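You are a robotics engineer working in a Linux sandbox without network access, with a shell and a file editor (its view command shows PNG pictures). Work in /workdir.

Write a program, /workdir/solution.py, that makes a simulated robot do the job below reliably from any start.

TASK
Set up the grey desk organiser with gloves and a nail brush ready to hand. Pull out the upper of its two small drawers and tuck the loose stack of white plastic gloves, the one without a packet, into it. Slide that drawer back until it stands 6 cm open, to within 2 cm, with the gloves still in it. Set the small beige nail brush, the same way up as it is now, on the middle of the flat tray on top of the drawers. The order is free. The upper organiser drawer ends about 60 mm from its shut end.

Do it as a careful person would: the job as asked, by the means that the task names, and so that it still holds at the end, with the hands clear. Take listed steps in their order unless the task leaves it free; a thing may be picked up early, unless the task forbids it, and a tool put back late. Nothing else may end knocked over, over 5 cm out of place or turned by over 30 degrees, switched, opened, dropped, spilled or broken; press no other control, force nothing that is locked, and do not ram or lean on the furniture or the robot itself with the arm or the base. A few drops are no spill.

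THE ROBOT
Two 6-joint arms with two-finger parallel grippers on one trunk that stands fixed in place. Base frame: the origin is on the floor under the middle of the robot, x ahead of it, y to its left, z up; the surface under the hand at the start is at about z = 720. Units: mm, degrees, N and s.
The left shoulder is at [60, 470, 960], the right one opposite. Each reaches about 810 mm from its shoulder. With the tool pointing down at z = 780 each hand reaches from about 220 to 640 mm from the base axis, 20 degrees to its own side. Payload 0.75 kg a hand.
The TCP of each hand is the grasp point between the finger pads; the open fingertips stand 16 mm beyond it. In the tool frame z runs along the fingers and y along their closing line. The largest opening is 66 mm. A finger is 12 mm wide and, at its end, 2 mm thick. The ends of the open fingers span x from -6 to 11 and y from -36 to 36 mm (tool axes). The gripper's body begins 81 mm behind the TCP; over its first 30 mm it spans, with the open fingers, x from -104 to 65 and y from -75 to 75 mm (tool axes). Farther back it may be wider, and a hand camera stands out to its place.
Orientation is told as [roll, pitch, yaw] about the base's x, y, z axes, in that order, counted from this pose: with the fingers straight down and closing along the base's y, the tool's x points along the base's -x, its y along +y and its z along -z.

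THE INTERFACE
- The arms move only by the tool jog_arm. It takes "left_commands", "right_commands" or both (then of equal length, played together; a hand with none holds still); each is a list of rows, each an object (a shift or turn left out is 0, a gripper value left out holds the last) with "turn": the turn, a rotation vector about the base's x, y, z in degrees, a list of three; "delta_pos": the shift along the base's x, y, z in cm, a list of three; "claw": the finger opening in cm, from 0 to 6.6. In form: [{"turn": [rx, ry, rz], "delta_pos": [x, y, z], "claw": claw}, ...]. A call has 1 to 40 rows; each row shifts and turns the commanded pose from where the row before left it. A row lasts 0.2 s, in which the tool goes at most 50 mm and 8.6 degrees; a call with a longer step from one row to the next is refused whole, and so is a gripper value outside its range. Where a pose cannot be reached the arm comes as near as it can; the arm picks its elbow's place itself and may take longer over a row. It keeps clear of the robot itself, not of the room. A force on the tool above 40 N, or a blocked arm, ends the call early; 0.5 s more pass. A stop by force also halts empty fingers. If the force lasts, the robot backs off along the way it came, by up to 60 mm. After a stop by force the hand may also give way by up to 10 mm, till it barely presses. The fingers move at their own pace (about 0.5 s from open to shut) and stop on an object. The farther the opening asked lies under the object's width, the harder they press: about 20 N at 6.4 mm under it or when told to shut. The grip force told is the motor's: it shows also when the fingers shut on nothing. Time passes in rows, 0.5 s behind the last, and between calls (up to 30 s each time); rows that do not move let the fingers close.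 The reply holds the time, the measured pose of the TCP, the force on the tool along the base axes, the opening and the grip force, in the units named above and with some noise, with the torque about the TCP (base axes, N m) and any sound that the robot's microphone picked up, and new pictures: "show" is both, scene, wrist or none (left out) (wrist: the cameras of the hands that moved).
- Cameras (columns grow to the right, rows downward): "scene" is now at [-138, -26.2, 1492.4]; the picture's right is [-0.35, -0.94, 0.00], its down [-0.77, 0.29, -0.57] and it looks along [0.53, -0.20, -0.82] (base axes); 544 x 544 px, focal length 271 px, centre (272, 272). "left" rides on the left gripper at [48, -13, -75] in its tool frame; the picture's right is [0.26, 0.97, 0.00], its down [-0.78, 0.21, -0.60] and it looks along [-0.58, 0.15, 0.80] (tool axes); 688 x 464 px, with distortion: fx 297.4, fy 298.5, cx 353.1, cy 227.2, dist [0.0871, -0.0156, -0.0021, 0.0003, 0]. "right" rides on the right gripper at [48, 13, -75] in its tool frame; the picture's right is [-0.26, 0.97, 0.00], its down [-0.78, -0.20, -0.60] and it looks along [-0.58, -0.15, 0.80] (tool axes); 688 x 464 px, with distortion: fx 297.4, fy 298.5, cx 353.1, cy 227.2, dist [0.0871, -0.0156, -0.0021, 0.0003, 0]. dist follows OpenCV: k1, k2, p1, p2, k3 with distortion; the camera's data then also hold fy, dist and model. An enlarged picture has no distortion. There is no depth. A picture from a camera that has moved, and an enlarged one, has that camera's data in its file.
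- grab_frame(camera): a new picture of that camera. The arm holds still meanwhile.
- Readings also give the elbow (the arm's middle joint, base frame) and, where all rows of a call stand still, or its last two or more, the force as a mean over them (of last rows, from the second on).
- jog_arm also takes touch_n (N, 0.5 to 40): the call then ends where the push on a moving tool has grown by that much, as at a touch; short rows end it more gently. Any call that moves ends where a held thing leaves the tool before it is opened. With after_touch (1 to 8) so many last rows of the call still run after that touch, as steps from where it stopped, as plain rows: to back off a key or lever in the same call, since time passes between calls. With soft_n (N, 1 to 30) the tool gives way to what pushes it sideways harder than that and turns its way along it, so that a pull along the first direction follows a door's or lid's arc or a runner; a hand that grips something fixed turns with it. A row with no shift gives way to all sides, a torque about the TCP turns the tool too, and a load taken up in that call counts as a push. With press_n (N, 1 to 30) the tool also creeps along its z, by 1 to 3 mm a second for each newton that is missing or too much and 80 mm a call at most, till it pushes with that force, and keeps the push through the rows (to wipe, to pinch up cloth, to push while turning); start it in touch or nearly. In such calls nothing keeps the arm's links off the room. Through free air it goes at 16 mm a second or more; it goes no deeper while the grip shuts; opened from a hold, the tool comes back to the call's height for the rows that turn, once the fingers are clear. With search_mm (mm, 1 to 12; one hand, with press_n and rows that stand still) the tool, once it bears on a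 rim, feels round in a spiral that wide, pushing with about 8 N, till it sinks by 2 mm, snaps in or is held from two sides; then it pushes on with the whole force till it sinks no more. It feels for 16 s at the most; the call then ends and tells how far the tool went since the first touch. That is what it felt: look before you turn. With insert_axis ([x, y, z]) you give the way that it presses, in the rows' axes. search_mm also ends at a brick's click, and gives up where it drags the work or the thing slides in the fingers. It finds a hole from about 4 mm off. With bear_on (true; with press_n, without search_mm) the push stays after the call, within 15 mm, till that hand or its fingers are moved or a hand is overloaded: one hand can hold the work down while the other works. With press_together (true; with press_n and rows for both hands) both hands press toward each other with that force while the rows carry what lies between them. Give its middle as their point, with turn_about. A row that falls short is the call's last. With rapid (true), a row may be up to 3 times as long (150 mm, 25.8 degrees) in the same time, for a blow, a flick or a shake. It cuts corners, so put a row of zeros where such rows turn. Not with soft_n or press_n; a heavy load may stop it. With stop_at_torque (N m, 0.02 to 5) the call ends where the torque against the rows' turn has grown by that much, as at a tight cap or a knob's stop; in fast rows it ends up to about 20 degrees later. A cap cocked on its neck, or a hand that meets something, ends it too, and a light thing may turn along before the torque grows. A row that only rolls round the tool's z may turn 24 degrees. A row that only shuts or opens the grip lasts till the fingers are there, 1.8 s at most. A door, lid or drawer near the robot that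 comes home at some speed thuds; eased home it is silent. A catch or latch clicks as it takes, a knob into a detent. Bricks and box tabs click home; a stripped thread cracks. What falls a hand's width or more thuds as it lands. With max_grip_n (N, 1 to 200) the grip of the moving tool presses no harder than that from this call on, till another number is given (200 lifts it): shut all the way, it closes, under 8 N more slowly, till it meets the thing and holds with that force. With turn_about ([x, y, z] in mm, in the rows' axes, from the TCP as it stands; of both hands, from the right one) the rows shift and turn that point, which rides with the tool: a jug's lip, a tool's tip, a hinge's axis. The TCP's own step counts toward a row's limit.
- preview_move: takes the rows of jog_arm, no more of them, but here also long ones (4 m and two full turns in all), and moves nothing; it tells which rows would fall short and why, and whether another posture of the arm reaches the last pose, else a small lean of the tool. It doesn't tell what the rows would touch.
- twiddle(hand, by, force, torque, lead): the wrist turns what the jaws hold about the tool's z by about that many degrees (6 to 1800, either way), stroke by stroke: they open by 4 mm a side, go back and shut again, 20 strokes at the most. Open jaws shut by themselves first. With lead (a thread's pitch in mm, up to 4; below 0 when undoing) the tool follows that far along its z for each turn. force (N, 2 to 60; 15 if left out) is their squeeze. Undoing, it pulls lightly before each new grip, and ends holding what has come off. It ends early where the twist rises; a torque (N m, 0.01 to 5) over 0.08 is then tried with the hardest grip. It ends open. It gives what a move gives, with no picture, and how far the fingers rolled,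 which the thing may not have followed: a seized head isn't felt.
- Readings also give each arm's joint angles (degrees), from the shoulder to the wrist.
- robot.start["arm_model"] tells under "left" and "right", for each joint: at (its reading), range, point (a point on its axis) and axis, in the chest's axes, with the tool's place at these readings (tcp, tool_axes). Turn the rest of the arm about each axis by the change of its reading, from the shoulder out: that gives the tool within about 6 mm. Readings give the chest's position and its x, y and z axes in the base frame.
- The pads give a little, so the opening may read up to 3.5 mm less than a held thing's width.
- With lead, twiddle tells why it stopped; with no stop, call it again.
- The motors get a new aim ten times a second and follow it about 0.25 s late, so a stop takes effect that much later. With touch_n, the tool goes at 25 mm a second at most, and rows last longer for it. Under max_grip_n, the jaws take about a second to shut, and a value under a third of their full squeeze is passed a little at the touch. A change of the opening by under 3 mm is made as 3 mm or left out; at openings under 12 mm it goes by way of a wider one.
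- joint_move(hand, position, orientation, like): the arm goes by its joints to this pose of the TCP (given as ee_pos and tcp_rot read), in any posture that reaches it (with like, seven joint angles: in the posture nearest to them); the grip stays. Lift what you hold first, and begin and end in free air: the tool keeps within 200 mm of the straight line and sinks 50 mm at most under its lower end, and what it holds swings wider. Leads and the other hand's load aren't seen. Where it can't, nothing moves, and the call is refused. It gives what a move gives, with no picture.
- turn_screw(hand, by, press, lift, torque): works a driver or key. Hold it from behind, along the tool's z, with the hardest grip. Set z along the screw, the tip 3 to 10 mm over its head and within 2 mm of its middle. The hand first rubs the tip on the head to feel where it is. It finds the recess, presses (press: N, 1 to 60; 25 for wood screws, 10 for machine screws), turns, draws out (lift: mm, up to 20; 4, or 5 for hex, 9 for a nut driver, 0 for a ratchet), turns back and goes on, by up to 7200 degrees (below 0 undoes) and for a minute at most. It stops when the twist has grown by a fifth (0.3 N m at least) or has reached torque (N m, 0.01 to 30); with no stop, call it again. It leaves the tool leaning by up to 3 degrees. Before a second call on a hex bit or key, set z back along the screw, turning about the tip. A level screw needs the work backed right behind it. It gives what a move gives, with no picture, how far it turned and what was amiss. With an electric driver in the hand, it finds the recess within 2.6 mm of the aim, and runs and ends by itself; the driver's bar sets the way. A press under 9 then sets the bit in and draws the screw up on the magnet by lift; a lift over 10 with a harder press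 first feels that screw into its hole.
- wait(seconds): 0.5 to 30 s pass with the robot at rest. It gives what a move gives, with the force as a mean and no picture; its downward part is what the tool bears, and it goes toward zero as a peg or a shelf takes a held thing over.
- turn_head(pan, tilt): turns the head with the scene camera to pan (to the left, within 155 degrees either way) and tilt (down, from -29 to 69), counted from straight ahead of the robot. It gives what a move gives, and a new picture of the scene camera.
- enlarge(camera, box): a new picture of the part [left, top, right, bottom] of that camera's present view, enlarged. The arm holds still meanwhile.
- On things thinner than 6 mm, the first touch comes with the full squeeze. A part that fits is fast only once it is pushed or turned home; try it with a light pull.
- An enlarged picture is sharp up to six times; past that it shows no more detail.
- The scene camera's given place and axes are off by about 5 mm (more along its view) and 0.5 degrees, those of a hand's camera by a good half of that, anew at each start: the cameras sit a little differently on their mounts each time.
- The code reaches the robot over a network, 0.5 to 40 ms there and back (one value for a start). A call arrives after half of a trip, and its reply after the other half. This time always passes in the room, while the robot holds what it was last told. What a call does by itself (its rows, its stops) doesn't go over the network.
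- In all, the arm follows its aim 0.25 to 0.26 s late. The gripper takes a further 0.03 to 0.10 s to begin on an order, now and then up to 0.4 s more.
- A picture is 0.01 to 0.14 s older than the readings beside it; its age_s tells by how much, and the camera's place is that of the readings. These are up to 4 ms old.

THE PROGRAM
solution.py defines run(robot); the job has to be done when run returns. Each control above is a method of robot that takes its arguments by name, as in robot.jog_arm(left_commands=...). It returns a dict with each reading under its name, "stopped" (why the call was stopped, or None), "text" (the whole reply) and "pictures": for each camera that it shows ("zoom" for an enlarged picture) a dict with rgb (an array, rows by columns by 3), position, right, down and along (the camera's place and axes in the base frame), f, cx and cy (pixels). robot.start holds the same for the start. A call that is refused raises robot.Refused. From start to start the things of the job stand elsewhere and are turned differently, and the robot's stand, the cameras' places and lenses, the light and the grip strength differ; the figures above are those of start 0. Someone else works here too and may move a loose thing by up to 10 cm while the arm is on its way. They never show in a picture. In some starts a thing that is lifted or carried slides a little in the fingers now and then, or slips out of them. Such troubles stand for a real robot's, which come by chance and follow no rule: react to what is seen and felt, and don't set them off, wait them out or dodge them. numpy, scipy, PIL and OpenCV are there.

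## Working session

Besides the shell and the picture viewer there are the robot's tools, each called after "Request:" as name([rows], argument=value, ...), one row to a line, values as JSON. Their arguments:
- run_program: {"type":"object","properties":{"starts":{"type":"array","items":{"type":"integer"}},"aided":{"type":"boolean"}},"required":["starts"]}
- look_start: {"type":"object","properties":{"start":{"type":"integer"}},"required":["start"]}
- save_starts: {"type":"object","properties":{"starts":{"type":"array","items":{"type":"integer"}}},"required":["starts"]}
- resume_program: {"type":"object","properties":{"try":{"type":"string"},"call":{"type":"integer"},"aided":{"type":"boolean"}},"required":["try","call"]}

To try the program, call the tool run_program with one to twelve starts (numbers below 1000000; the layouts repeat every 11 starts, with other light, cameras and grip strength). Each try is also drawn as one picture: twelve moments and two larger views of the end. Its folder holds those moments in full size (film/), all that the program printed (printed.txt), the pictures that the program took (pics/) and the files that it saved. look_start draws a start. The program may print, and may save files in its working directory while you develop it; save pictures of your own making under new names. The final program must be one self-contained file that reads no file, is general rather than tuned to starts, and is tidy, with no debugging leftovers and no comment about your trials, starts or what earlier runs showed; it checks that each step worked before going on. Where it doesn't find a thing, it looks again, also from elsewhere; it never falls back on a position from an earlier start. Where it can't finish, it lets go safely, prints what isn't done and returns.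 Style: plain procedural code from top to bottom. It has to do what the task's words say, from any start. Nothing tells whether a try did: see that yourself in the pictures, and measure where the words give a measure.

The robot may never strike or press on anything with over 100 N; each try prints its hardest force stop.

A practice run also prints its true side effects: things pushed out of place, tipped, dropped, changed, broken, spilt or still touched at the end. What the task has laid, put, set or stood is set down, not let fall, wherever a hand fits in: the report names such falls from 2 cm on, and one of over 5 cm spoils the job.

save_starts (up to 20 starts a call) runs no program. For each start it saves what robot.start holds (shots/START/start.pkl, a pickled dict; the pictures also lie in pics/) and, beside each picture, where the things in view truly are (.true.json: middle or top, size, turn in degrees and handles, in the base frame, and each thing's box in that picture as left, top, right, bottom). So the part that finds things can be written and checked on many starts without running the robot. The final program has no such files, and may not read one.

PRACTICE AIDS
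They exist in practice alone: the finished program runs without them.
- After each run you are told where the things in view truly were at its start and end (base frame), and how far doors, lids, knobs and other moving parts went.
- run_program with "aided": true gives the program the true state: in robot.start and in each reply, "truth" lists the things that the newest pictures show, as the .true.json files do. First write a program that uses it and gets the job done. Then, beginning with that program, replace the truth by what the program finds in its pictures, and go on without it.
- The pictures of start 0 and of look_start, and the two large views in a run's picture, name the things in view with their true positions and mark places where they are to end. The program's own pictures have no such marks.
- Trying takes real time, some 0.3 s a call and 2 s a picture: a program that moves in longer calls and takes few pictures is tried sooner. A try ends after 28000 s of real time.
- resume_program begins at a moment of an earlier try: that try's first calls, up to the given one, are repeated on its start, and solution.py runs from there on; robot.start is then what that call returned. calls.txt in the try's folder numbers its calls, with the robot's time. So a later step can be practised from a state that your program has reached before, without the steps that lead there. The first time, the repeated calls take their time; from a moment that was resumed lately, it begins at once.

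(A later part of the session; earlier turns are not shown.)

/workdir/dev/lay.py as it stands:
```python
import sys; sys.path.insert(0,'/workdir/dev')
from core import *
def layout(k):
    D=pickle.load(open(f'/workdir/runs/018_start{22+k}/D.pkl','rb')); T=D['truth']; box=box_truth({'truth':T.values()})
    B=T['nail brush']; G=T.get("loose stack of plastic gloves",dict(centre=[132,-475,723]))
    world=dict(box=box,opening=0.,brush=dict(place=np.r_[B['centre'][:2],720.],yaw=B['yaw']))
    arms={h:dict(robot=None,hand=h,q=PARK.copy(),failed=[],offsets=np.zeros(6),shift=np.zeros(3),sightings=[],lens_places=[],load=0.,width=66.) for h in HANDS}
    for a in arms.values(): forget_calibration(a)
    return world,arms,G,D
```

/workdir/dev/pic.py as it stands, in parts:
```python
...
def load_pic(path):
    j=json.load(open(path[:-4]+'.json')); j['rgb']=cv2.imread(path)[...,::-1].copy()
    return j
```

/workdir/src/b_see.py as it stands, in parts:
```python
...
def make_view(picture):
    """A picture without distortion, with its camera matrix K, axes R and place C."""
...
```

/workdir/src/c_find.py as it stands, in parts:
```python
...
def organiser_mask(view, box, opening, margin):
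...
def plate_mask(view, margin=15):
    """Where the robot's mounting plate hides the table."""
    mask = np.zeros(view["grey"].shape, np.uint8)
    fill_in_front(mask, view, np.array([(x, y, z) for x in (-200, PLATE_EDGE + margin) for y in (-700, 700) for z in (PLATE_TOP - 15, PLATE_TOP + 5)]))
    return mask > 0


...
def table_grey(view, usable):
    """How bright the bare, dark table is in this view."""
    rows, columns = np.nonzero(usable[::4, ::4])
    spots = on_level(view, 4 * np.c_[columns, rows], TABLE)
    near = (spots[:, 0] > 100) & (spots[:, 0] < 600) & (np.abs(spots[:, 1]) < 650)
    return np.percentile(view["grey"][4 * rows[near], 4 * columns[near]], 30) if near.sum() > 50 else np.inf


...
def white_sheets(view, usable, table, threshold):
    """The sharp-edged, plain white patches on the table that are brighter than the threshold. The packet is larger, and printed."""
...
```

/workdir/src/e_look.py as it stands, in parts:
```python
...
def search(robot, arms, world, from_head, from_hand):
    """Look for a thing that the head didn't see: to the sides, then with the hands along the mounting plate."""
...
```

```bash
cd /workdir && grep -h "at drawer" runs/0[3-5]*/out.txt | awk '{print $3}' | sort -n | uniq -c | awk '{printf "%s:%s ", $2, $1}'; echo; grep -h "^WORLD" runs/0[3-5]*/out.txt | grep -o "gloves (\[[^]]*\] [0-9.]*" | sed 's/gloves (\[//; s/\]//' | awk -F'[, ]' '{ if ($1>450 || $2>0) print }' | sort | uniq -c | head -30; ls runs/055_start1109/pics | wc -l; ls runs/055_start1109/pics | grep scene | tail -12; cat dev/mont.py
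```

```text
0.00:2 share,:3 0.35:1 0.37:1 0.40:5 0.44:1 0.46:2 0.47:2 0.49:2 0.51:3 0.52:4 0.54:4 0.55:4 0.56:6 0.57:9 0.58:4 0.59:4 0.60:5 0.61:7 0.62:11 0.63:6 0.64:5 0.65:4 0.66:2 0.67:7 0.68:8 0.69:5 0.70:4 0.71:4 0.72:4 0.73:6 0.74:3 0.75:3 0.76:1 0.77:1 0.78:2 0.82:2 
      1 649.,623.8,723. 13615.44
182
250_scene.json
250_scene.png
269_scene.json
269_scene.png
288_scene.json
288_scene.png
307_scene.json
307_scene.png
326_scene.json
326_scene.png
344_scene.json
344_scene.png
import sys,cv2,numpy as np
# usage: mont.py out cols gamma scale files...
out=sys.argv[1];cols=int(sys.argv[2]);g=float(sys.argv[3]);sc=float(sys.argv[4]);fs=sys.argv[5:]
ims=[]
for f in fs:
    im=cv2.imread(f); im=(255*(im/255.)**g).astype(np.uint8)
    im=cv2.resize(im,None,fx=sc,fy=sc,interpolation=cv2.INTER_AREA if sc<1 else cv2.INTER_CUBIC)
    p=f.split('/'); cv2.putText(im,(p[-3]+' ' if len(p)>2 else '')+p[-1][:-4],(3,14),0,0.45,(0,255,255),1); ims.append(im)
H=max(i.shape[0] for i in ims);W=max(i.shape[1] for i in ims)
rows=(len(ims)+cols-1)//cols
M=np.zeros((rows*H,cols*W,3),np.uint8)
for k,i in enumerate(ims): M[k//cols*H:k//cols*H+i.shape[0],k%cols*W:k%cols*W+i.shape[1]]=i
cv2.imwrite(out,M)
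```

```bash
cd /workdir && ls runs/055_start1109/pics | grep -E "scene|zoom" | grep png | tr '\n' ' '; python dev/mont.py /tmp/m.png 3 0.8 0.9 $(ls runs/055_start1109/pics/*.png | grep -E "/2(0|1|2)[0-9]_(scene|zoom)" | head -9)
```

```text
000_scene.png 007_scene.png 008_zoom.png 009_zoom.png 011_zoom.png 056_zoom.png 083_scene.png 084_zoom.png 085_zoom.png 086_zoom.png 116_scene.png 117_zoom.png 118_zoom.png 119_zoom.png 126_zoom.png 136_scene.png 137_zoom.png 138_zoom.png 139_zoom.png 190_scene.png 191_zoom.png 192_zoom.png 193_zoom.png 217_zoom.png 226_scene.png 227_zoom.png 228_zoom.png 229_zoom.png 231_scene.png 232_zoom.png 233_zoom.png 239_zoom.png 250_scene.png 251_zoom.png 252_zoom.png 258_zoom.png 269_scene.png 270_zoom.png 271_zoom.png 277_zoom.png 288_scene.png 289_zoom.png 290_zoom.png 296_zoom.png 307_scene.png 308_zoom.png 309_zoom.png 315_zoom.png 326_scene.png 327_zoom.png 328_zoom.png 334_zoom.png 344_scene.png 345_zoom.png 346_zoom.png 
```

View /tmp/m.png

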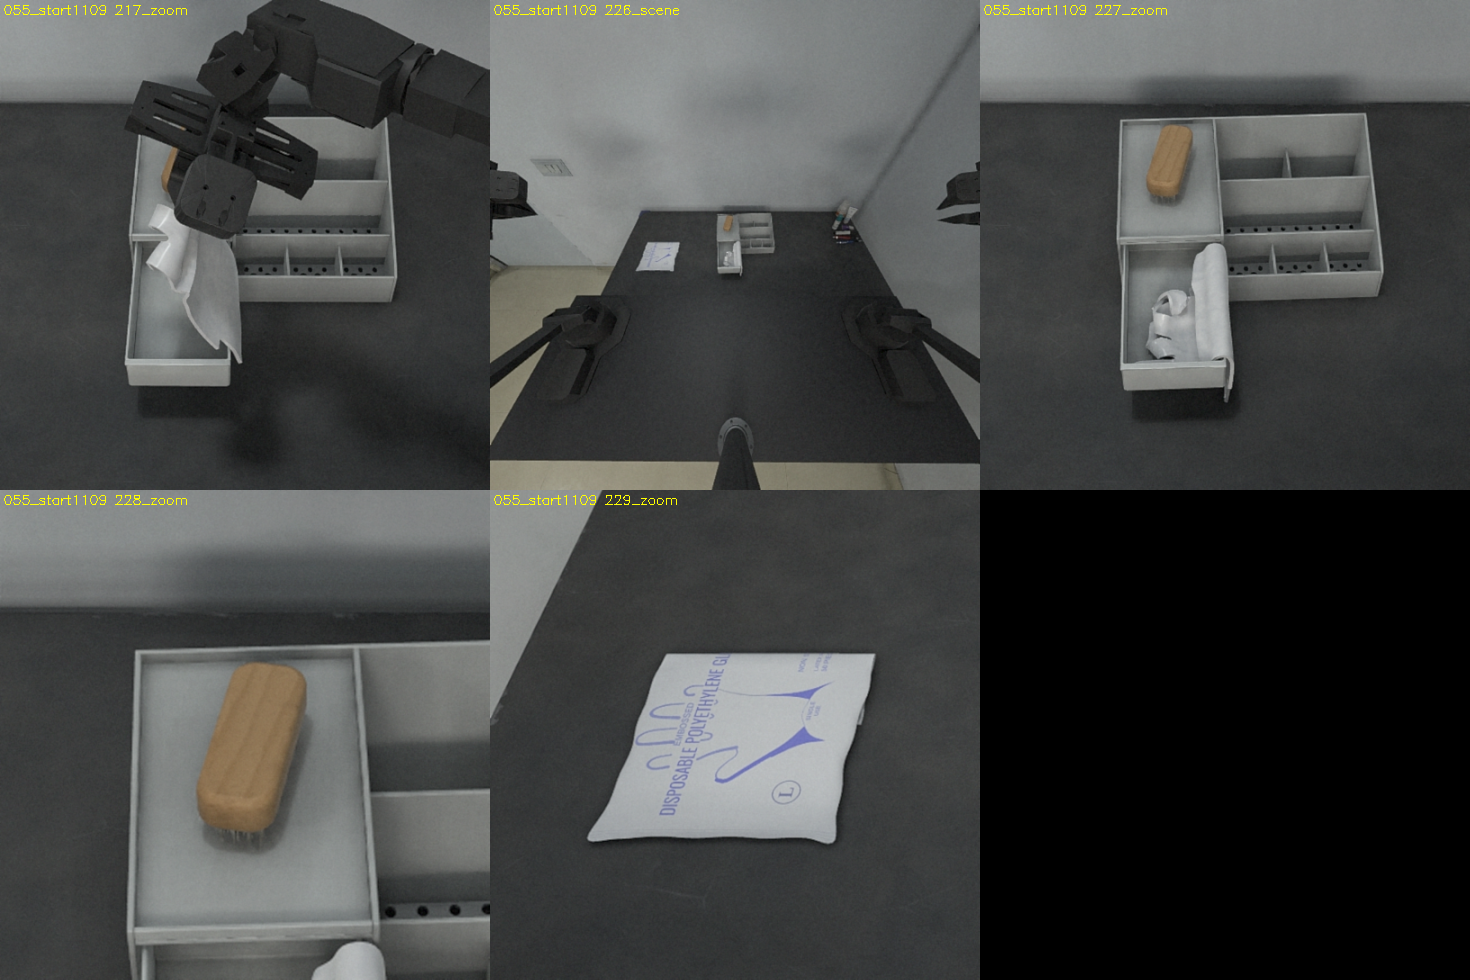

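```bash
cd /workdir && cat dev/core.py | head -80; grep -n "def make_view" -A22 src/b_see.py; ls dev
```

```text
import glob
for _f in sorted(glob.glob('/workdir/src/[a-y]_*.py')): exec(compile(open(_f).read(),_f,'exec'))
import pickle,contextlib,time
np.set_printoptions(suppress=True,linewidth=200,precision=1)
def truth(r): return {t['name']:t for t in r['truth']}
def box_truth(r):
    T=truth(r); u=T['upper organiser drawer']; A=rot_z(bearing(-np.array(u['axis'])))
    return dict(origin=np.r_[(np.array(T['top tray of the organiser']['top'])-A@[92,0,0])[:2],720.],axes=A)
def draw_fit(view,fit,opening,name,g=.6):
    im=(255*(view['rgb'][...,::-1]/255.)**g).astype(np.uint8).copy(); im[view['hidden'],0]=110
    if 'R' in fit:
        P,_,c=visible_edges(view,fit['R'],fit['C'],organiser_model(opening),4)
        for p,k in zip(project(view['K'],fit['R'],fit['C'],P),c): cv2.circle(im,tuple(int(v) for v in np.round(p*8)),5,(0,255,0) if k else (255,128,0),-1,cv2.LINE_AA,3)
    cv2.imwrite(name,im)
def st(arm,tag='',r=None):
    p,R=true_pose(arm); print(tag,arm['hand'][0],'tip',p+R@FINGERTIP,'z',np.round(R[:,2]*100),'q',arm['q'].round(0),'F',arm['force'],'w',arm['width'],(r['stopped'] or '',r.get('sound',''),r['time']) if r else '')
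def save_state(arms,box,name): pickle.dump(({h:{k:v for k,v in a.items() if k!='robot'} for h,a in arms.items()},box),open(name,'wb'))
def load_state(robot,name):
    arms,box=pickle.load(open(name,'rb'))
    for a in arms.values(): a['robot']=robot
    return arms,box
def zoom_at(robot,cam,P,half,name=None):
    px=pixels_of(cam,P); b=[int(px[0]-half),int(px[1]-half),int(px[0]+half),int(px[1]+half)]
    r=robot.enlarge(camera='scene',box=b)
    if name: cv2.imwrite(name,r['pictures']['zoom']['rgb'][...,::-1])
    return r
def post(arm,p,R,sign=1):
    return [q for q in inverse(arm['hand'],np.array(p,float)-arm['shift'],R) if q[4]*sign>0][0]-arm['offsets']
def sight(arm,box,op,deg,mm,name):
    v=hand_view(arm)
    if arm['width']>60:
        C,ql=lens_place_by_fingers(v,arm['hand'],arm['width']); print('lens',C-nominal_lens_place(arm['hand']),round(ql,2))
        if ql>.5: arm['lens_places'].append(C)
    place_camera(v,arm); fit=fit_organiser(v,box,op,deg,mm); draw_fit(v,fit,op,name)
    print('fit',round(fit['score'],2),box['axes']@fit['C']+box['origin']-v['C'],to_vector(box['axes']@fit['R']@v['R'].T))
    return v,fit
def tr(r):
    T=truth(r); print('   truth',{k[:14]:(t.get('centre'),t.get('now',t.get('yaw'))) for k,t in T.items() if k in('upper organiser drawer','desk organiser','nail brush','loose stack of plastic gloves')})
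def shot(robot,cam,P,half,name):
    r=zoom_at(robot,cam,P,half,name)
    if "truth" in r: tr(r); tg(r)
def wshot(arm,name):
    r=arm['robot'].grab_frame(camera=arm['hand']); cv2.imwrite(name,r['pictures'][arm['hand']]['rgb'][...,::-1])
    if "truth" in r: tr(r); tg(r)
def tg(r):
    T=truth(r).get('loose stack of plastic gloves')
    if T: print('   gloves',{k:v for k,v in T.items() if k not in('name','box','corners')})

CNT=[0]
def fmt(x):
    if isinstance(x,dict): return '{'+' '.join(k+':'+fmt(v) for k,v in x.items() if k!='outline')+'}'
    if isinstance(x,(tuple,list)): return '('+' '.join(fmt(v) for v in x)+')'
    if isinstance(x,np.ndarray): return np.array2string(x.ravel(),precision=2 if x.size==0 or np.abs(x).max()<=1.01 else 1,separator=',').replace(' ','')
    if isinstance(x,(float,np.floating)): return '%.2f'%x
    return str(x)
def debug(*a): print(*[fmt(x) for x in a])
def debug_fit(view,fit,world,box):
    CNT[0]+=1; draw_fit(view,fit,world['opening'],'fit%02d.png'%CNT[0])
    debug('fit',CNT[0],fit['score'],*((box['axes']@fit['C']+box['origin']-view['C'],to_vector(box['axes']@fit['R']@view['R'].T)) if 'R' in fit else ()))
def short_truth(r):
    if 'truth' not in r: return ''
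    T=truth(r); o=[]
    for k,keys in (('desk organiser',('centre','yaw')),('upper organiser drawer',('now',)),('nail brush',('centre','yaw','tilt')),('loose stack of plastic gloves',('centre','top_z','own_corners'))):
        if k in T: o.append(k[:5]+fmt([np.array(T[k][j],float).round().astype(int) if isinstance(T[k].get(j),list) else T[k].get(j) for j in keys]))
    return ' '.join(o)
def debug_truth(arm,tag):
    p,R=true_pose(arm); debug(tag,'tip',p+R@FINGERTIP,'w',arm['width'],'F',arm['force'],'q',arm['q'].round())
    if 'truth' in arm['robot'].start: print('    T',short_truth(arm['robot'].grab_frame(camera=arm['hand'])))
def debug_world(robot,world):
    b=world['box']; g=world['gloves']
    debug('WORLD',b['origin'],bearing(b['axes'][:,0]),'op',world['opening'],'brush',world['brush'] and (in_box(b,world['brush']['place']),world['brush']['yaw'],world['brush']['roll'],world['brush']['fit']),'gloves',g and (g['place'],g['area'],g['fold']),world['tucked'])
    r=robot.wait(seconds=.5); print('    t',r['time'],short_truth(r))

def debug_picture(im):
    CNT[0]+=1; cv2.imwrite('dbg%02d.png'%CNT[0],np.clip(im,0,255).astype(np.uint8))

def debug_sheet(*a): pass
def debug_specks(*a): pass
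def debug_roll(*a): pass
5:def make_view(picture):
6-    """A picture without distortion, with its camera matrix K, axes R and place C."""
7-    K = np.array([[picture["f"], 0, picture["cx"]], [0, picture.get("fy", picture["f"]), picture["cy"]], [0, 0, 1.]])
8-    rgb = picture["rgb"]
9-    if np.any(picture.get("dist", 0)):
10-        rgb = cv2.undistort(rgb, K, np.array(picture["dist"], float))
11-    U, _, V = np.linalg.svd(np.column_stack([picture["right"], picture["down"], picture["along"]]))
12-    grey = rgb.astype(np.float32).mean(2)
13-    return dict(rgb=rgb, grey=grey, K=K, R=U @ V, C=np.array(picture["position"], float), hidden=np.zeros(grey.shape, bool))
14-
15-
16-def project(K, R, C, points):
17-    X = (points - C) @ R
18-    return X[..., :2] / np.maximum(X[..., 2:], 1e-3) * [K[0, 0], K[1, 1]] + K[:2, 2]
19-
20-
21-def rays(K, R, pixels):
22-    pixels = np.asarray(pixels, float)
23-    return np.concatenate([(pixels - K[:2, 2]) / [K[0, 0], K[1, 1]], np.ones(pixels.shape[:-1] + (1,))], -1) @ R.T
24-
25-
26-def pixels_of(view, points):
27-    return project(view["K"], view["R"], view["C"], np.asarray(points, float))
P.pkl
P2.pkl
S2.pkl
__pycache__
armdata.pkl
brief.sh
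build.py
built_043.py
c1.py
c2.py
c3.py
c4.py
c5.py
c6.py
c7.py
core.py
draped162.pkl
ends.py
exp.py
fit1.py
fit2.py
fit3.py
fit4.py
fit5.py
fit6.py
fits.pkl
g1.py
g2.py
last.sh
lay.py
lib0.py
mont.py
o1.py
o2.py
p1.py
p2.py
p3.py
p4.py
params.json
pic.py
pinchstats.py
pre.py
res.py
s1.pkl
s2.pkl
s3.pkl
s4.pkl
s5.pkl
st44.pkl
st46.pkl
stub.py
stub_brush.py
stub_pinch.py
stub_tip.py
t1.py
t10.py
t11.py
t12.py
t13.py
t14.py
t2.py
t3.py
t4.py
t5.py
t6.py
t7.py
t8.py
t9.py
views.pkl
vis0.py
vis1.py
```

```bash
cd /workdir && cat runs/055_start1109/pics/226_scene.json; echo; cat dev/pic.py; cat > dev/t15.py <<'EOF'
import sys,json,re; sys.path.insert(0,'/workdir/dev')
from core import *
import core
from pic import *
EOF
cat dev/t12.py | head -40
```

```text
{"position": [-127.7, 0.1, 1499.4], "right": [0.0014, -1.0, 0.0], "down": [-0.7661, -0.0011, -0.6427], "along": [0.6427, 0.0009, -0.7661], "f": 210.0, "cx": 272.0, "cy": 272.0, "age_s": 0.053}
from lay import *
import json
def load_pic(path):
    j=json.load(open(path[:-4]+'.json')); j['rgb']=cv2.imread(path)[...,::-1].copy()
    return j
"""brush detector regression: every picture in which the brush is known to stand upright"""
from pic import *
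import sys,glob,core,re
L={k:layout(k) for k in range(11)}
rows=[]
for d in sys.argv[1:]:
    k=int(re.search(r'start(\d+)',d).group(1))%11; world,_,G,B=L[k]; b0=np.array(B["centre"],float) if "centre" in B else world["brush"]["place"]
    fs=sorted(glob.glob(d+'/pics/*.png')); 
    early=[f for f in fs if 3<int(f.split('/')[-1][:3])<48 and 'scene' not in f]; late=[f for f in fs if 'zoom' in f][-2:]
    for f in early+late:
        v=make_view(load_pic(f)); hand='left' if 'left' in f else 'right' if 'right' in f else None
        if hand: v['hidden']=finger_mask(v,dict(width=66.,lens=nominal_lens_place(hand),lens_axes=nominal_lens_axes(hand)))
        else: v['hidden']=plate_mask(v,38)
        b=brush_in(v,world)
        if b:
            off=np.linalg.norm((b['place']-(b0 if f in early else at(world['box'],*TRAY_MIDDLE)))[:2])
            rows.append((b['roll'],b['fit'],off))
            if b['roll'] or off>60 or b['fit']<.85: print(f[8:],b['roll'],round(b['fit'],2),b['place'].round(),round(off))
print(len(rows))
```

```bash
cd /workdir && cat > dev/t15.py <<'EOF'
"""all white-sheet candidates in overview and zoom pictures"""
from pic import *
import sys,glob,core,re
L={k:layout(k) for k in range(11)}
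for d in sys.argv[1:]:
    k=int(re.search(r'start(\d+)',d).group(1))%11; world,_,G,B=L[k]
    world=dict(world,opening=145.)
    fs=[f for f in sorted(glob.glob(d+'/pics/*.png')) if ('scene' in f or 'zoom' in f) and int(f.split('/')[-1][:3])>0]
    out=[]
    for f in fs:
        v=make_view(load_pic(f)); v['hidden']=plate_mask(v)
        usable=~v['hidden']&~organiser_mask(v,world['box'],145.,15)
        table=table_grey(v,usable)
        for t in (1.75,1.4,2.2):
            for s in white_sheets(v,usable,table,t*table+10):
                if s['place'][1]>100 or s['place'][0]>470: out.append('%s t%.2f %s a%d'%(f.split('/')[-1][:-4],t,s['place'][:2].round(),s['area']))
    print(d[5:],'L',k,len(fs),out)
EOF
cd dev && time python t15.py ../runs/055_* ../runs/051_* ../runs/043_* 2>&1 | cut -c1-420
```

```text
ns/055_start1100 L 0 39 []
ns/055_start1101 L 1 30 []
ns/055_start1102 L 2 26 []
ns/055_start1103 L 3 26 []
ns/055_start1104 L 4 26 []
ns/055_start1105 L 5 26 []
ns/055_start1106 L 6 39 []
ns/055_start1107 L 7 30 []
ns/055_start1108 L 8 26 []
ns/055_start1109 L 9 54 ['226_scene t1.75 [453. 389.] a34730', '226_scene t1.40 [454. 389.] a35098', '229_zoom t1.75 [649. 624.] a13615', '229_zoom t1.40 [648. 623.] a13782', '229_zoom t2.20 [649. 624.] a13509']
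ns/055_start1110 L 10 26 []
ns/051_start1067 L 0 43 []
ns/051_start1068 L 1 30 []
ns/051_start1069 L 2 26 []
ns/051_start1070 L 3 26 []
ns/051_start1071 L 4 42 []
ns/051_start1072 L 5 26 []
ns/051_start1073 L 6 34 []
ns/051_start1074 L 7 34 []
ns/051_start1075 L 8 26 []
ns/051_start1076 L 9 30 []
ns/051_start1077 L 10 26 []
ns/051_start1087 L 9 26 []
ns/043_start161 L 7 30 []
ns/043_start162 L 8 41 []
ns/043_start163 L 9 41 []
ns/043_start164 L 10 26 []
ns/043_start165 L 0 31 []
ns/043_start166 L 1 34 []
ns/043_start167 L 2 26 []
ns/043_start168 L 3 26 []
ns/043_start169 L 4 26 []
ns/043_start170 L 5 26 []
ns/043_start171 L 6 31 []
real	3m0.351s
user	2m40.568s
sys	0m21.420s
```

```bash
cd /workdir && for d in runs/04[3-9]* runs/05*; do f=$d/out.txt; [ -f $f ] || continue; s=${d##*start}; echo "L$((s%11)) $(grep -h '^WORLD' $f | grep -o 'gloves (.*)' | sed 's/.* \([^ ]*\))/\1/' | tr '\n' ' ')"; done | sort | cut -c1-100; python dev/pinchstats.py runs/04[4-9]* runs/05[0-4]* | cut -c1-160
```

```text
L0 -88.16 -118.98 
L0 -88.50 -76.83 
L0 -88.65 
L0 -88.76 -87.95 
L0 -88.99 -89.36 -89.37 -89.30 -89.63 
L0 -89.07 -89.48 -89.42 -89.26 -89.25 -89.26 -90.06 
L0 -89.45 
L0 -89.72 
L1 -87.12 -87.30 101.46 101.39 101.29 
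L1 -87.45 -87.51 78.02 78.05 77.89 
L10 -89.56 -89.63 -89.51 -89.56 
L10 -90.09 -90.06 -90.12 -90.01 
L2 -87.79 
L2 -88.10 75.55 
L2 -88.15 -88.12 -88.09 -88.15 
L2 -88.79 
L2 -88.87 
L2 -88.91 94.60 
L2 -89.15 -89.13 -89.14 -89.27 
L2 -89.20 
L3 -88.30 -88.27 -88.18 -88.25 
L3 -88.52 -88.48 -88.54 -88.54 
L4 -88.40 -88.52 -88.43 -88.57 -99.61 
L4 -88.45 
L4 -88.53 
L4 -88.90 
L4 -88.99 -89.05 -89.14 -89.31 
L4 -89.45 -96.65 
L4 -89.73 -104.53 
L4 -90.05 -67.34 
L5 -87.55 -88.45 -88.43 -87.54 
L5 -87.83 -57.32 
L5 -87.88 
L5 -87.97 
L5 -88.37 -78.31 
L5 -88.41 -84.49 
L5 -88.44 
L5 -88.90 -88.92 -88.88 -88.99 
L6 -121.01 -120.82 -120.85 
L6 -127.87 -127.92 -127.89 
L7 -87.92 -87.88 None None None 
L7 -88.11 -87.89 -88.04 93.09 92.54 92.66 
L8 -87.99 -88.42 -88.08 -88.64 
L8 -88.82 -88.69 -88.79 -88.80 
L8 -89.68 -89.58 -89.63 -89.66 
L9 -88.02 -88.27 -88.12 -88.05 -87.87 
L9 -88.48 -88.53 -88.50 -88.55 -82.10 None 
L9 -88.83 -88.90 -88.78 -88.83 -87.12 
L9 -89.39 -89.34 -89.40 -89.42 
044_start162 right 12 180 F[13, 12, 12, 11] w 9.10 top 738 | w 5.30 hang 106 END top 817 low 782
044_start163 right 12 180 Setback: the right arm was stopped: stopped in row 1 (right  END top 731 low 722
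044_start163 right 12 0 F[8, 9, 10, 9] w 6.50 top 756 | w 5.40 hang 85 END top 815 low 782
051_start1067 right 12 180 F[11] w 9.00 top 754 | w 5.50 hang 149 END top 832 low 782
051_start1068 left 12 0 F[11] w 7.00 top 759 | w 4.60 hang 73 END top 818 low 782
051_start1069 right 12 180 F[13] w 7.80 top 748 | w 4.60 hang 103 END top 816 low 782
051_start1070 right 12 180 F[10] w 6.80 top 753 | w 5.50 hang 103 END top 816 low 782
051_start1071 right 12 180 F[14] w 11.10 top 744 Setback: the fingers caught only the gloves' upper half END top 742 low 722
051_start1071 right 12 0 F[12] w 7.30 top 750 | w 5.70 hang 139 END top 827 low 743
051_start1072 right 12 180 F[16] w 8.40 top 746 | w 3.40 hang 146 END top 822 low 785
051_start1073 right 12 0 F[8] w 7.10 top 759 | w 6.90 hang 90 END top 816 low 782
051_start1074 left 24 0 F[8] w 7.00 top 778 | w 6.60 hang 72 END top 811 low 782
051_start1075 right 12 180 F[12] w 8.40 top 746 | w 6.10 hang 91 END top 821 low 782
051_start1076 right 12 180 F[12] w 9.00 top 764 | w 5.40 hang 149 END top 823 low 782
051_start1077 right 12 180 F[12] w 8.30 top 758 | w 5.30 hang 93 END top 821 low 782
051_start1087 right 12 180 F[14] w 7.90 top 748 | w 5.70 hang 92 END top 817 low 782
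```

```bash
cd /workdir && grep -E "WORLD|drag|pinched|tuck plan|loose|gloves from" runs/055_start1101/out.txt | cut -c1-230 | sed -n 1,40p; grep -E "WORLD|drag|pinched|tuck plan|gloves from" runs/055_start1107/out.txt | cut -c1-230;  ls runs/055_start1101/pics | grep -E "scene|zoom" | grep png | tr '\n' ' '
```

```text
WORLD [558.,148.5,720.] 0.00 op 1.00 brush ([-191.9,56.9,0.] 20.60 0 0.97) gloves ([337.5,-132.8,723.] 18948.39 -87.45) False
    t 18.0 upper(0.00) nail ([365,195,737] -160.00 0) loose([329,-143,723] 726.00 [272,-76,722,270,-209,723,409,-199,723,389,-68,722])
    T desk ([647,50,776] -90.00) upper(0.00) nail ([365,195,737] -159.00 0) loose([329,-143,723] 726.00 [272,-76,722,270,-209,723,409,-199,723,389,-68,722])
    T desk ([647,50,776] -90.00) upper(0.00) nail ([644,139,843] -12.00 1) loose([329,-143,723] 726.00 [272,-76,722,270,-209,723,409,-199,723,389,-68,722])
WORLD [559.1,148.6,720.] -0.02 op 2.00 brush ([90.,0.3,106.] -11.69 0 0.95) gloves ([337.5,-132.7,723.] 18951.86 -87.51) False
    t 99.2 upper(0.00) nail ([645,139,843] -12.00 0) loose([329,-143,723] 726.00 [272,-76,722,270,-209,723,409,-199,723,389,-68,722])
drag plan 1.13 right [338.5,-154.7,723.] [0.,0.,-1.] [0.,1.,0.] [-7.5,112.7,-0.]
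gloves from hand ([339.1,-131.,723.] 18678.17 -86.80) [337.5,-132.7,723.]
pinched tip [345.,-149.,724.8] w 7.50 F [-7.8,-8.9,14.5] q [48.,36.,103.,-2.,41.,46.]
    T desk ([647,50,776] -90.00) upper(0.00) nail ([645,139,843] -12.00 0) loose([337,-140,727] 750.00 [279,-87,722,286,-191,736,411,-182,722,388,-73,722])
dragged tip [331.2,-40.2,725.8] w 7.10 F [-8.6,-14.,7.4] q [57.,48.,79.,-2.,55.,55.]
    T desk ([647,50,776] -90.00) upper(0.00) nail ([645,139,843] -12.00 0) loose([325,-31,727] 750.00 [269,25,722,269,-76,739,395,-79,722,380,32,722])
WORLD [556.5,148.5,720.] 0.01 op 0.00 brush ([92.5,0.3,106.] 168.32 0 0.95) gloves ([334.8,-1.8,723.] 16309.47 78.02) False
    t 173.3 upper(0.00) nail ([645,139,843] -12.00 0) loose([325,-14,726] 747.00 [270,50,722,262,-66,730,399,-69,723,384,53,722])
    T desk ([651,49,776] -90.00) upper(-0.00) nail ([648,138,843] -12.00 0) loose([325,-14,726] 747.00 [270,50,722,262,-66,730,399,-69,723,384,53,722])
    T desk ([650,49,776] -90.00) upper(50.70) nail ([648,138,843] -12.00 0) loose([325,-14,726] 747.00 [270,50,722,262,-66,730,399,-69,723,384,53,722])
WORLD [560.5,148.4,720.] -0.33 op 50.00 brush ([92.1,0.1,106.] 168.13 0 0.95) gloves ([334.8,-1.8,723.] 16309.17 78.05) False
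    t 208.4 upper(50.30) nail ([648,138,843] -12.00 0) loose([325,-14,726] 747.00 [270,50,722,262,-66,730,399,-69,723,384,53,722])
    T desk ([650,49,776] -90.00) upper(144.10) nail ([648,138,843] -12.00 0) loose([325,-14,726] 747.00 [270,50,722,262,-66,730,399,-69,723,384,53,722])
WORLD [560.5,148.4,720.] -0.39 op 144.00 brush ([91.8,1.5,106.] 169.18 0 0.96) gloves ([334.8,-1.8,723.] 16309.43 77.89) False
    t 233.6 upper(145.00) nail ([648,138,843] -12.00 0) loose([325,-14,726] 747.00 [270,50,722,262,-66,730,399,-69,723,384,53,722])
tuck plan 0.69 left [0.2,-0.04,-0.98] [0.21,0.98,0.] turn 11.72
gloves from hand ([338.2,3.2,723.] 16509.72 -103.43) [334.8,-1.8,723.]
pinched tip [347.3,12.2,724.6] w 7.10 F [-0.9,0.8,12.7] q [62.,51.,74.,-16.,48.,61.]
    T desk ([650,49,776] -90.00) upper(145.00) nail ([648,138,843] -12.00 0) loose([331,-13,729] 756.00 [295,49,729,270,-59,732,408,-59,722,369,26,722])
    T desk ([650,49,776] -90.00) upper(145.00) nail ([648,138,843] -12.00 0) loose([477,132,923] 976.00 [465,187,925,423,99,880,553,130,887,505,160,928])
    T desk ([650,49,776] -90.00) upper(145.00) nail ([648,138,843] -12.00 0) loose([476,121,792] 823.00 [452,179,783,417,101,782,547,129,783,502,157,782])
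WORLD [560.5,148.4,720.] -0.34 op 145.00 brush ([91.8,0.2,106.] 168.17 0 0.95) gloves None True
    t 287.1 upper(145.00) nail ([648,138,843] -12.00 0) loose([478,124,791] 809.00 [446,183,783,417,104,782,550,128,782,513,165,782])
    T desk ([650,49,776] -90.00) upper(64.70) nail ([648,138,843] -12.00 0) loose([558,123,791] 809.00 [526,183,783,497,103,782,630,128,782,594,165,782])
WORLD [560.5,148.5,720.] -0.46 op 64.00 brush ([91.7,0.3,106.] 168.19 0 0.94) gloves None True
    t 315.2 upper(64.60) nail ([648,138,843] -12.00 0) loose([558,123,791] 809.00 [526,183,783,497,103,782,630,128,782,594,165,782])
WORLD [569.7,136.2,720.] -0.45 op 4.00 brush ([17.,114.6,0.] 21.72 0 1.00) gloves ([338.7,-140.2,723.] 18766.03 -87.92) False
WORLD [568.4,136.2,720.] -0.62 op 0.00 brush ([96.2,-1.7,106.] 0.20 0 0.94) gloves ([338.7,-140.2,723.] 18768.40 -87.88) False
drag plan 0.81 right [339.5,-162.2,723.] [0.,0.,-1.] [0.,1.,0.] [-8.7,80.2,-0.]
gloves from hand ([339.5,-142.2,723.] 19335.27 -87.62) [338.7,-140.2,723.]
pinched tip [345.8,-156.,728.] w 7.20 F [-3.2,-4.3,14.7] q [47.,36.,104.,2.,39.,45.]
dragged tip [333.7,-77.5,729.5] w 5.20 F [-7.1,-12.,10.5] q [54.,43.,88.,1.,49.,52.]
WORLD [569.7,136.3,720.] -0.33 op 2.00 brush ([95.,-2.2,106.] 179.71 0 0.95) gloves ([333.9,-56.7,723.] 17765.29 None) False
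WORLD [568.8,136.2,720.] -0.55 op 49.00 brush ([96.5,-0.6,106.] 0.38 0 0.94) gloves ([333.8,-56.6,723.] 17788.47 None) False
WORLD [569.,136.2,720.] -0.62 op 144.00 brush ([96.4,-2.,106.] 0.14 0 0.94) gloves ([333.8,-56.7,723.] 17783.10 None) False
tuck plan 2.77 left [0.4,-0.06,-0.91] [0.14,0.99,0.] turn 7.58
gloves from hand ([340.5,-58.5,723.] 17712.52 None) [333.8,-56.7,723.]
pinched tip [344.2,-62.1,726.9] w 7.00 F [-0.4,1.6,14.1] q [69.,58.,60.,-28.,52.,77.]
WORLD [569.2,136.3,720.] -0.63 op 145.00 brush ([96.4,-2.,106.] -0.35 0 0.95) gloves None True
WORLD [569.3,136.1,720.] -0.59 op 65.00 brush ([96.,-2.,106.] 0.17 0 0.94) gloves None True
000_scene.png 008_scene.png 009_zoom.png 010_zoom.png 012_zoom.png 065_zoom.png 091_scene.png 092_zoom.png 093_zoom.png 094_zoom.png 157_scene.png 158_zoom.png 159_zoom.png 160_zoom.png 187_scene.png 188_zoom.png 189_zoom.png 190_zoom.png 197_zoom.png 207_scene.png 208_zoom.png 209_zoom.png 210_zoom.png 245_zoom.png 254_scene.png 255_zoom.png 256_zoom.png 262_zoom.png 272_scene.png 273_zoom.png 274_zoom.png 
```

```bash
cd /workdir && grep -H "gloves from hand" runs/043* -r --include=out.txt runs/051* runs/055* | sed 's/out.txt:gloves from hand//' | awk '{print}' | cut -c6-120; grep -n "def wrap" -A3 src/*.py; grep -n "def looking_at" -A12 src/*.py; ls runs/055_start1109/pics | grep -E "1[6-9][0-9]_right.png" | tr '\n' ' '
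```

```text
051_start1067/ ([276.5,-286.5,723.] 18269.72 92.49) [283.4,-287.,723.]
051_start1068/ ([329.1,-142.,723.] 18445.30 -86.67) [333.,-139.8,723.]
051_start1068/ ([295.1,-40.5,723.] 17211.07 102.93) [301.1,-41.4,723.]
051_start1069/ ([332.1,-295.2,723.] 18462.73 93.07) [334.3,-295.3,723.]
051_start1070/ ([286.5,-390.7,723.] 18411.08 93.27) [293.9,-389.3,723.]
051_start1071/ ([287.8,-386.8,723.] 18552.86 93.76) [292.6,-382.,723.]
051_start1071/ ([284.1,-395.7,723.] 15853.64 None) [291.,-397.5,723.]
051_start1072/ ([333.4,-380.9,723.] 18676.24 93.68) [335.3,-376.,723.]
051_start1073/ ([187.,-490.2,723.] 5688.57 None) [182.8,-489.2,723.]
051_start1073/ ([288.9,-405.6,723.] 19289.35 -120.08) [295.8,-408.3,723.]
051_start1074/ ([343.4,-143.4,723.] 18591.19 -87.04) [341.7,-142.2,723.]
051_start1074/ ([337.9,-60.3,723.] 17342.36 -83.37) [333.8,-61.3,723.]
051_start1075/ ([287.4,-340.5,723.] 18697.17 93.25) [293.1,-338.5,723.]
051_start1076/ ([299.5,-286.4,723.] 18325.00 93.24) [305.1,-288.4,723.]
051_start1077/ ([297.7,-353.2,723.] 18463.82 93.55) [298.3,-351.2,723.]
051_start1087/ ([283.6,-295.7,723.] 18427.55 93.82) [291.,-295.,723.]
055_start1100/ ([301.8,-283.3,723.] 19179.62 -85.15) [303.1,-289.4,723.]
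055_start1101/ ([339.1,-131.,723.] 18678.17 -86.80) [337.5,-132.7,723.]
055_start1101/ ([338.2,3.2,723.] 16509.72 -103.43) [334.8,-1.8,723.]
055_start1102/ ([329.9,-280.1,723.] 19378.60 -86.20) [330.4,-280.8,723.]
055_start1103/ ([287.3,-391.2,723.] 18441.35 92.74) [295.,-386.,723.]
055_start1104/ ([310.4,-400.2,723.] 18663.26 94.06) [310.4,-397.3,723.]
055_start1105/ ([325.6,-395.6,723.] 18494.79 -86.72) [329.2,-393.3,723.]
055_start1106/ ([195.1,-498.3,723.] 5731.51 None) [184.6,-504.,723.]
055_start1106/ ([279.9,-428.5,723.] 19296.98 -126.78) [289.1,-423.8,723.]
055_start1107/ ([339.5,-142.2,723.] 19335.27 -87.62) [338.7,-140.2,723.]
055_start1107/ ([340.5,-58.5,723.] 17712.52 None) [333.8,-56.7,723.]
055_start1108/ ([300.7,-346.2,723.] 19955.41 -84.56) [302.6,-345.4,723.]
055_start1109/ ([315.6,-293.3,723.] 12189.56 -87.69) [297.,-293.5,723.]
055_start1109/ ([302.8,-333.8,723.] 17335.47 -83.13) [312.7,-336.4,723.]
055_start1110/ ([279.3,-354.7,723.] 18345.59 -87.08) [285.6,-351.9,723.]
src/a_arm.py:35:def wrap(angle, period=360.):
src/a_arm.py-36-    return (angle + period / 2) % period - period / 2
src/a_arm.py-37-
src/a_arm.py-38-
src/d_plan.py:196:def looking_at(arm, target, R, distance):
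src/d_plan.py-197-    """The pose, with the tool axes R, from which the hand's camera sees the target just over the fingertips."""
src/d_plan.py-198-    axes = arm["lens_axes"]
src/d_plan.py-199-    return target - R @ (arm["lens"] + distance * unit(axes[:, 2] - .27 * axes[:, 1])), R, False
src/d_plan.py-200-
src/d_plan.py-201-
src/d_plan.py-202-def view_postures(arm, world, target, facing, distances):
src/d_plan.py-203-    """Easy postures, with their cost, from which the hand's camera looks down at the target, toward the bearing facing."""
src/d_plan.py-204-    room, found = obstacles(world), []
src/d_plan.py-205-    for lean in (0, 20, 40, 60):
src/d_plan.py-206-        for heading in np.arange(0, 360, 30) if lean else [0]:
src/d_plan.py-207-            for roll in np.arange(0, 360, 45):
src/d_plan.py-208-                R = tool_axes(heading, lean, roll)
162_right.png 166_right.png 170_right.png 179_right.png 199_right.png 
```

```bash
cd /workdir && python dev/mont.py /tmp/m.png 2 0.7 1 runs/055_start1109/pics/170_right.png runs/055_start1109/pics/179_right.png runs/055_start1109/pics/193_zoom.png runs/055_start1109/pics/199_right.png; ls runs/055_start1109/pics | grep -E "(1[7-9]|20)[0-9]_.*png" | tr '\n' ' '
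```

```text
170_right.png 179_right.png 190_scene.png 191_zoom.png 192_zoom.png 193_zoom.png 199_right.png 203_right.png 
```

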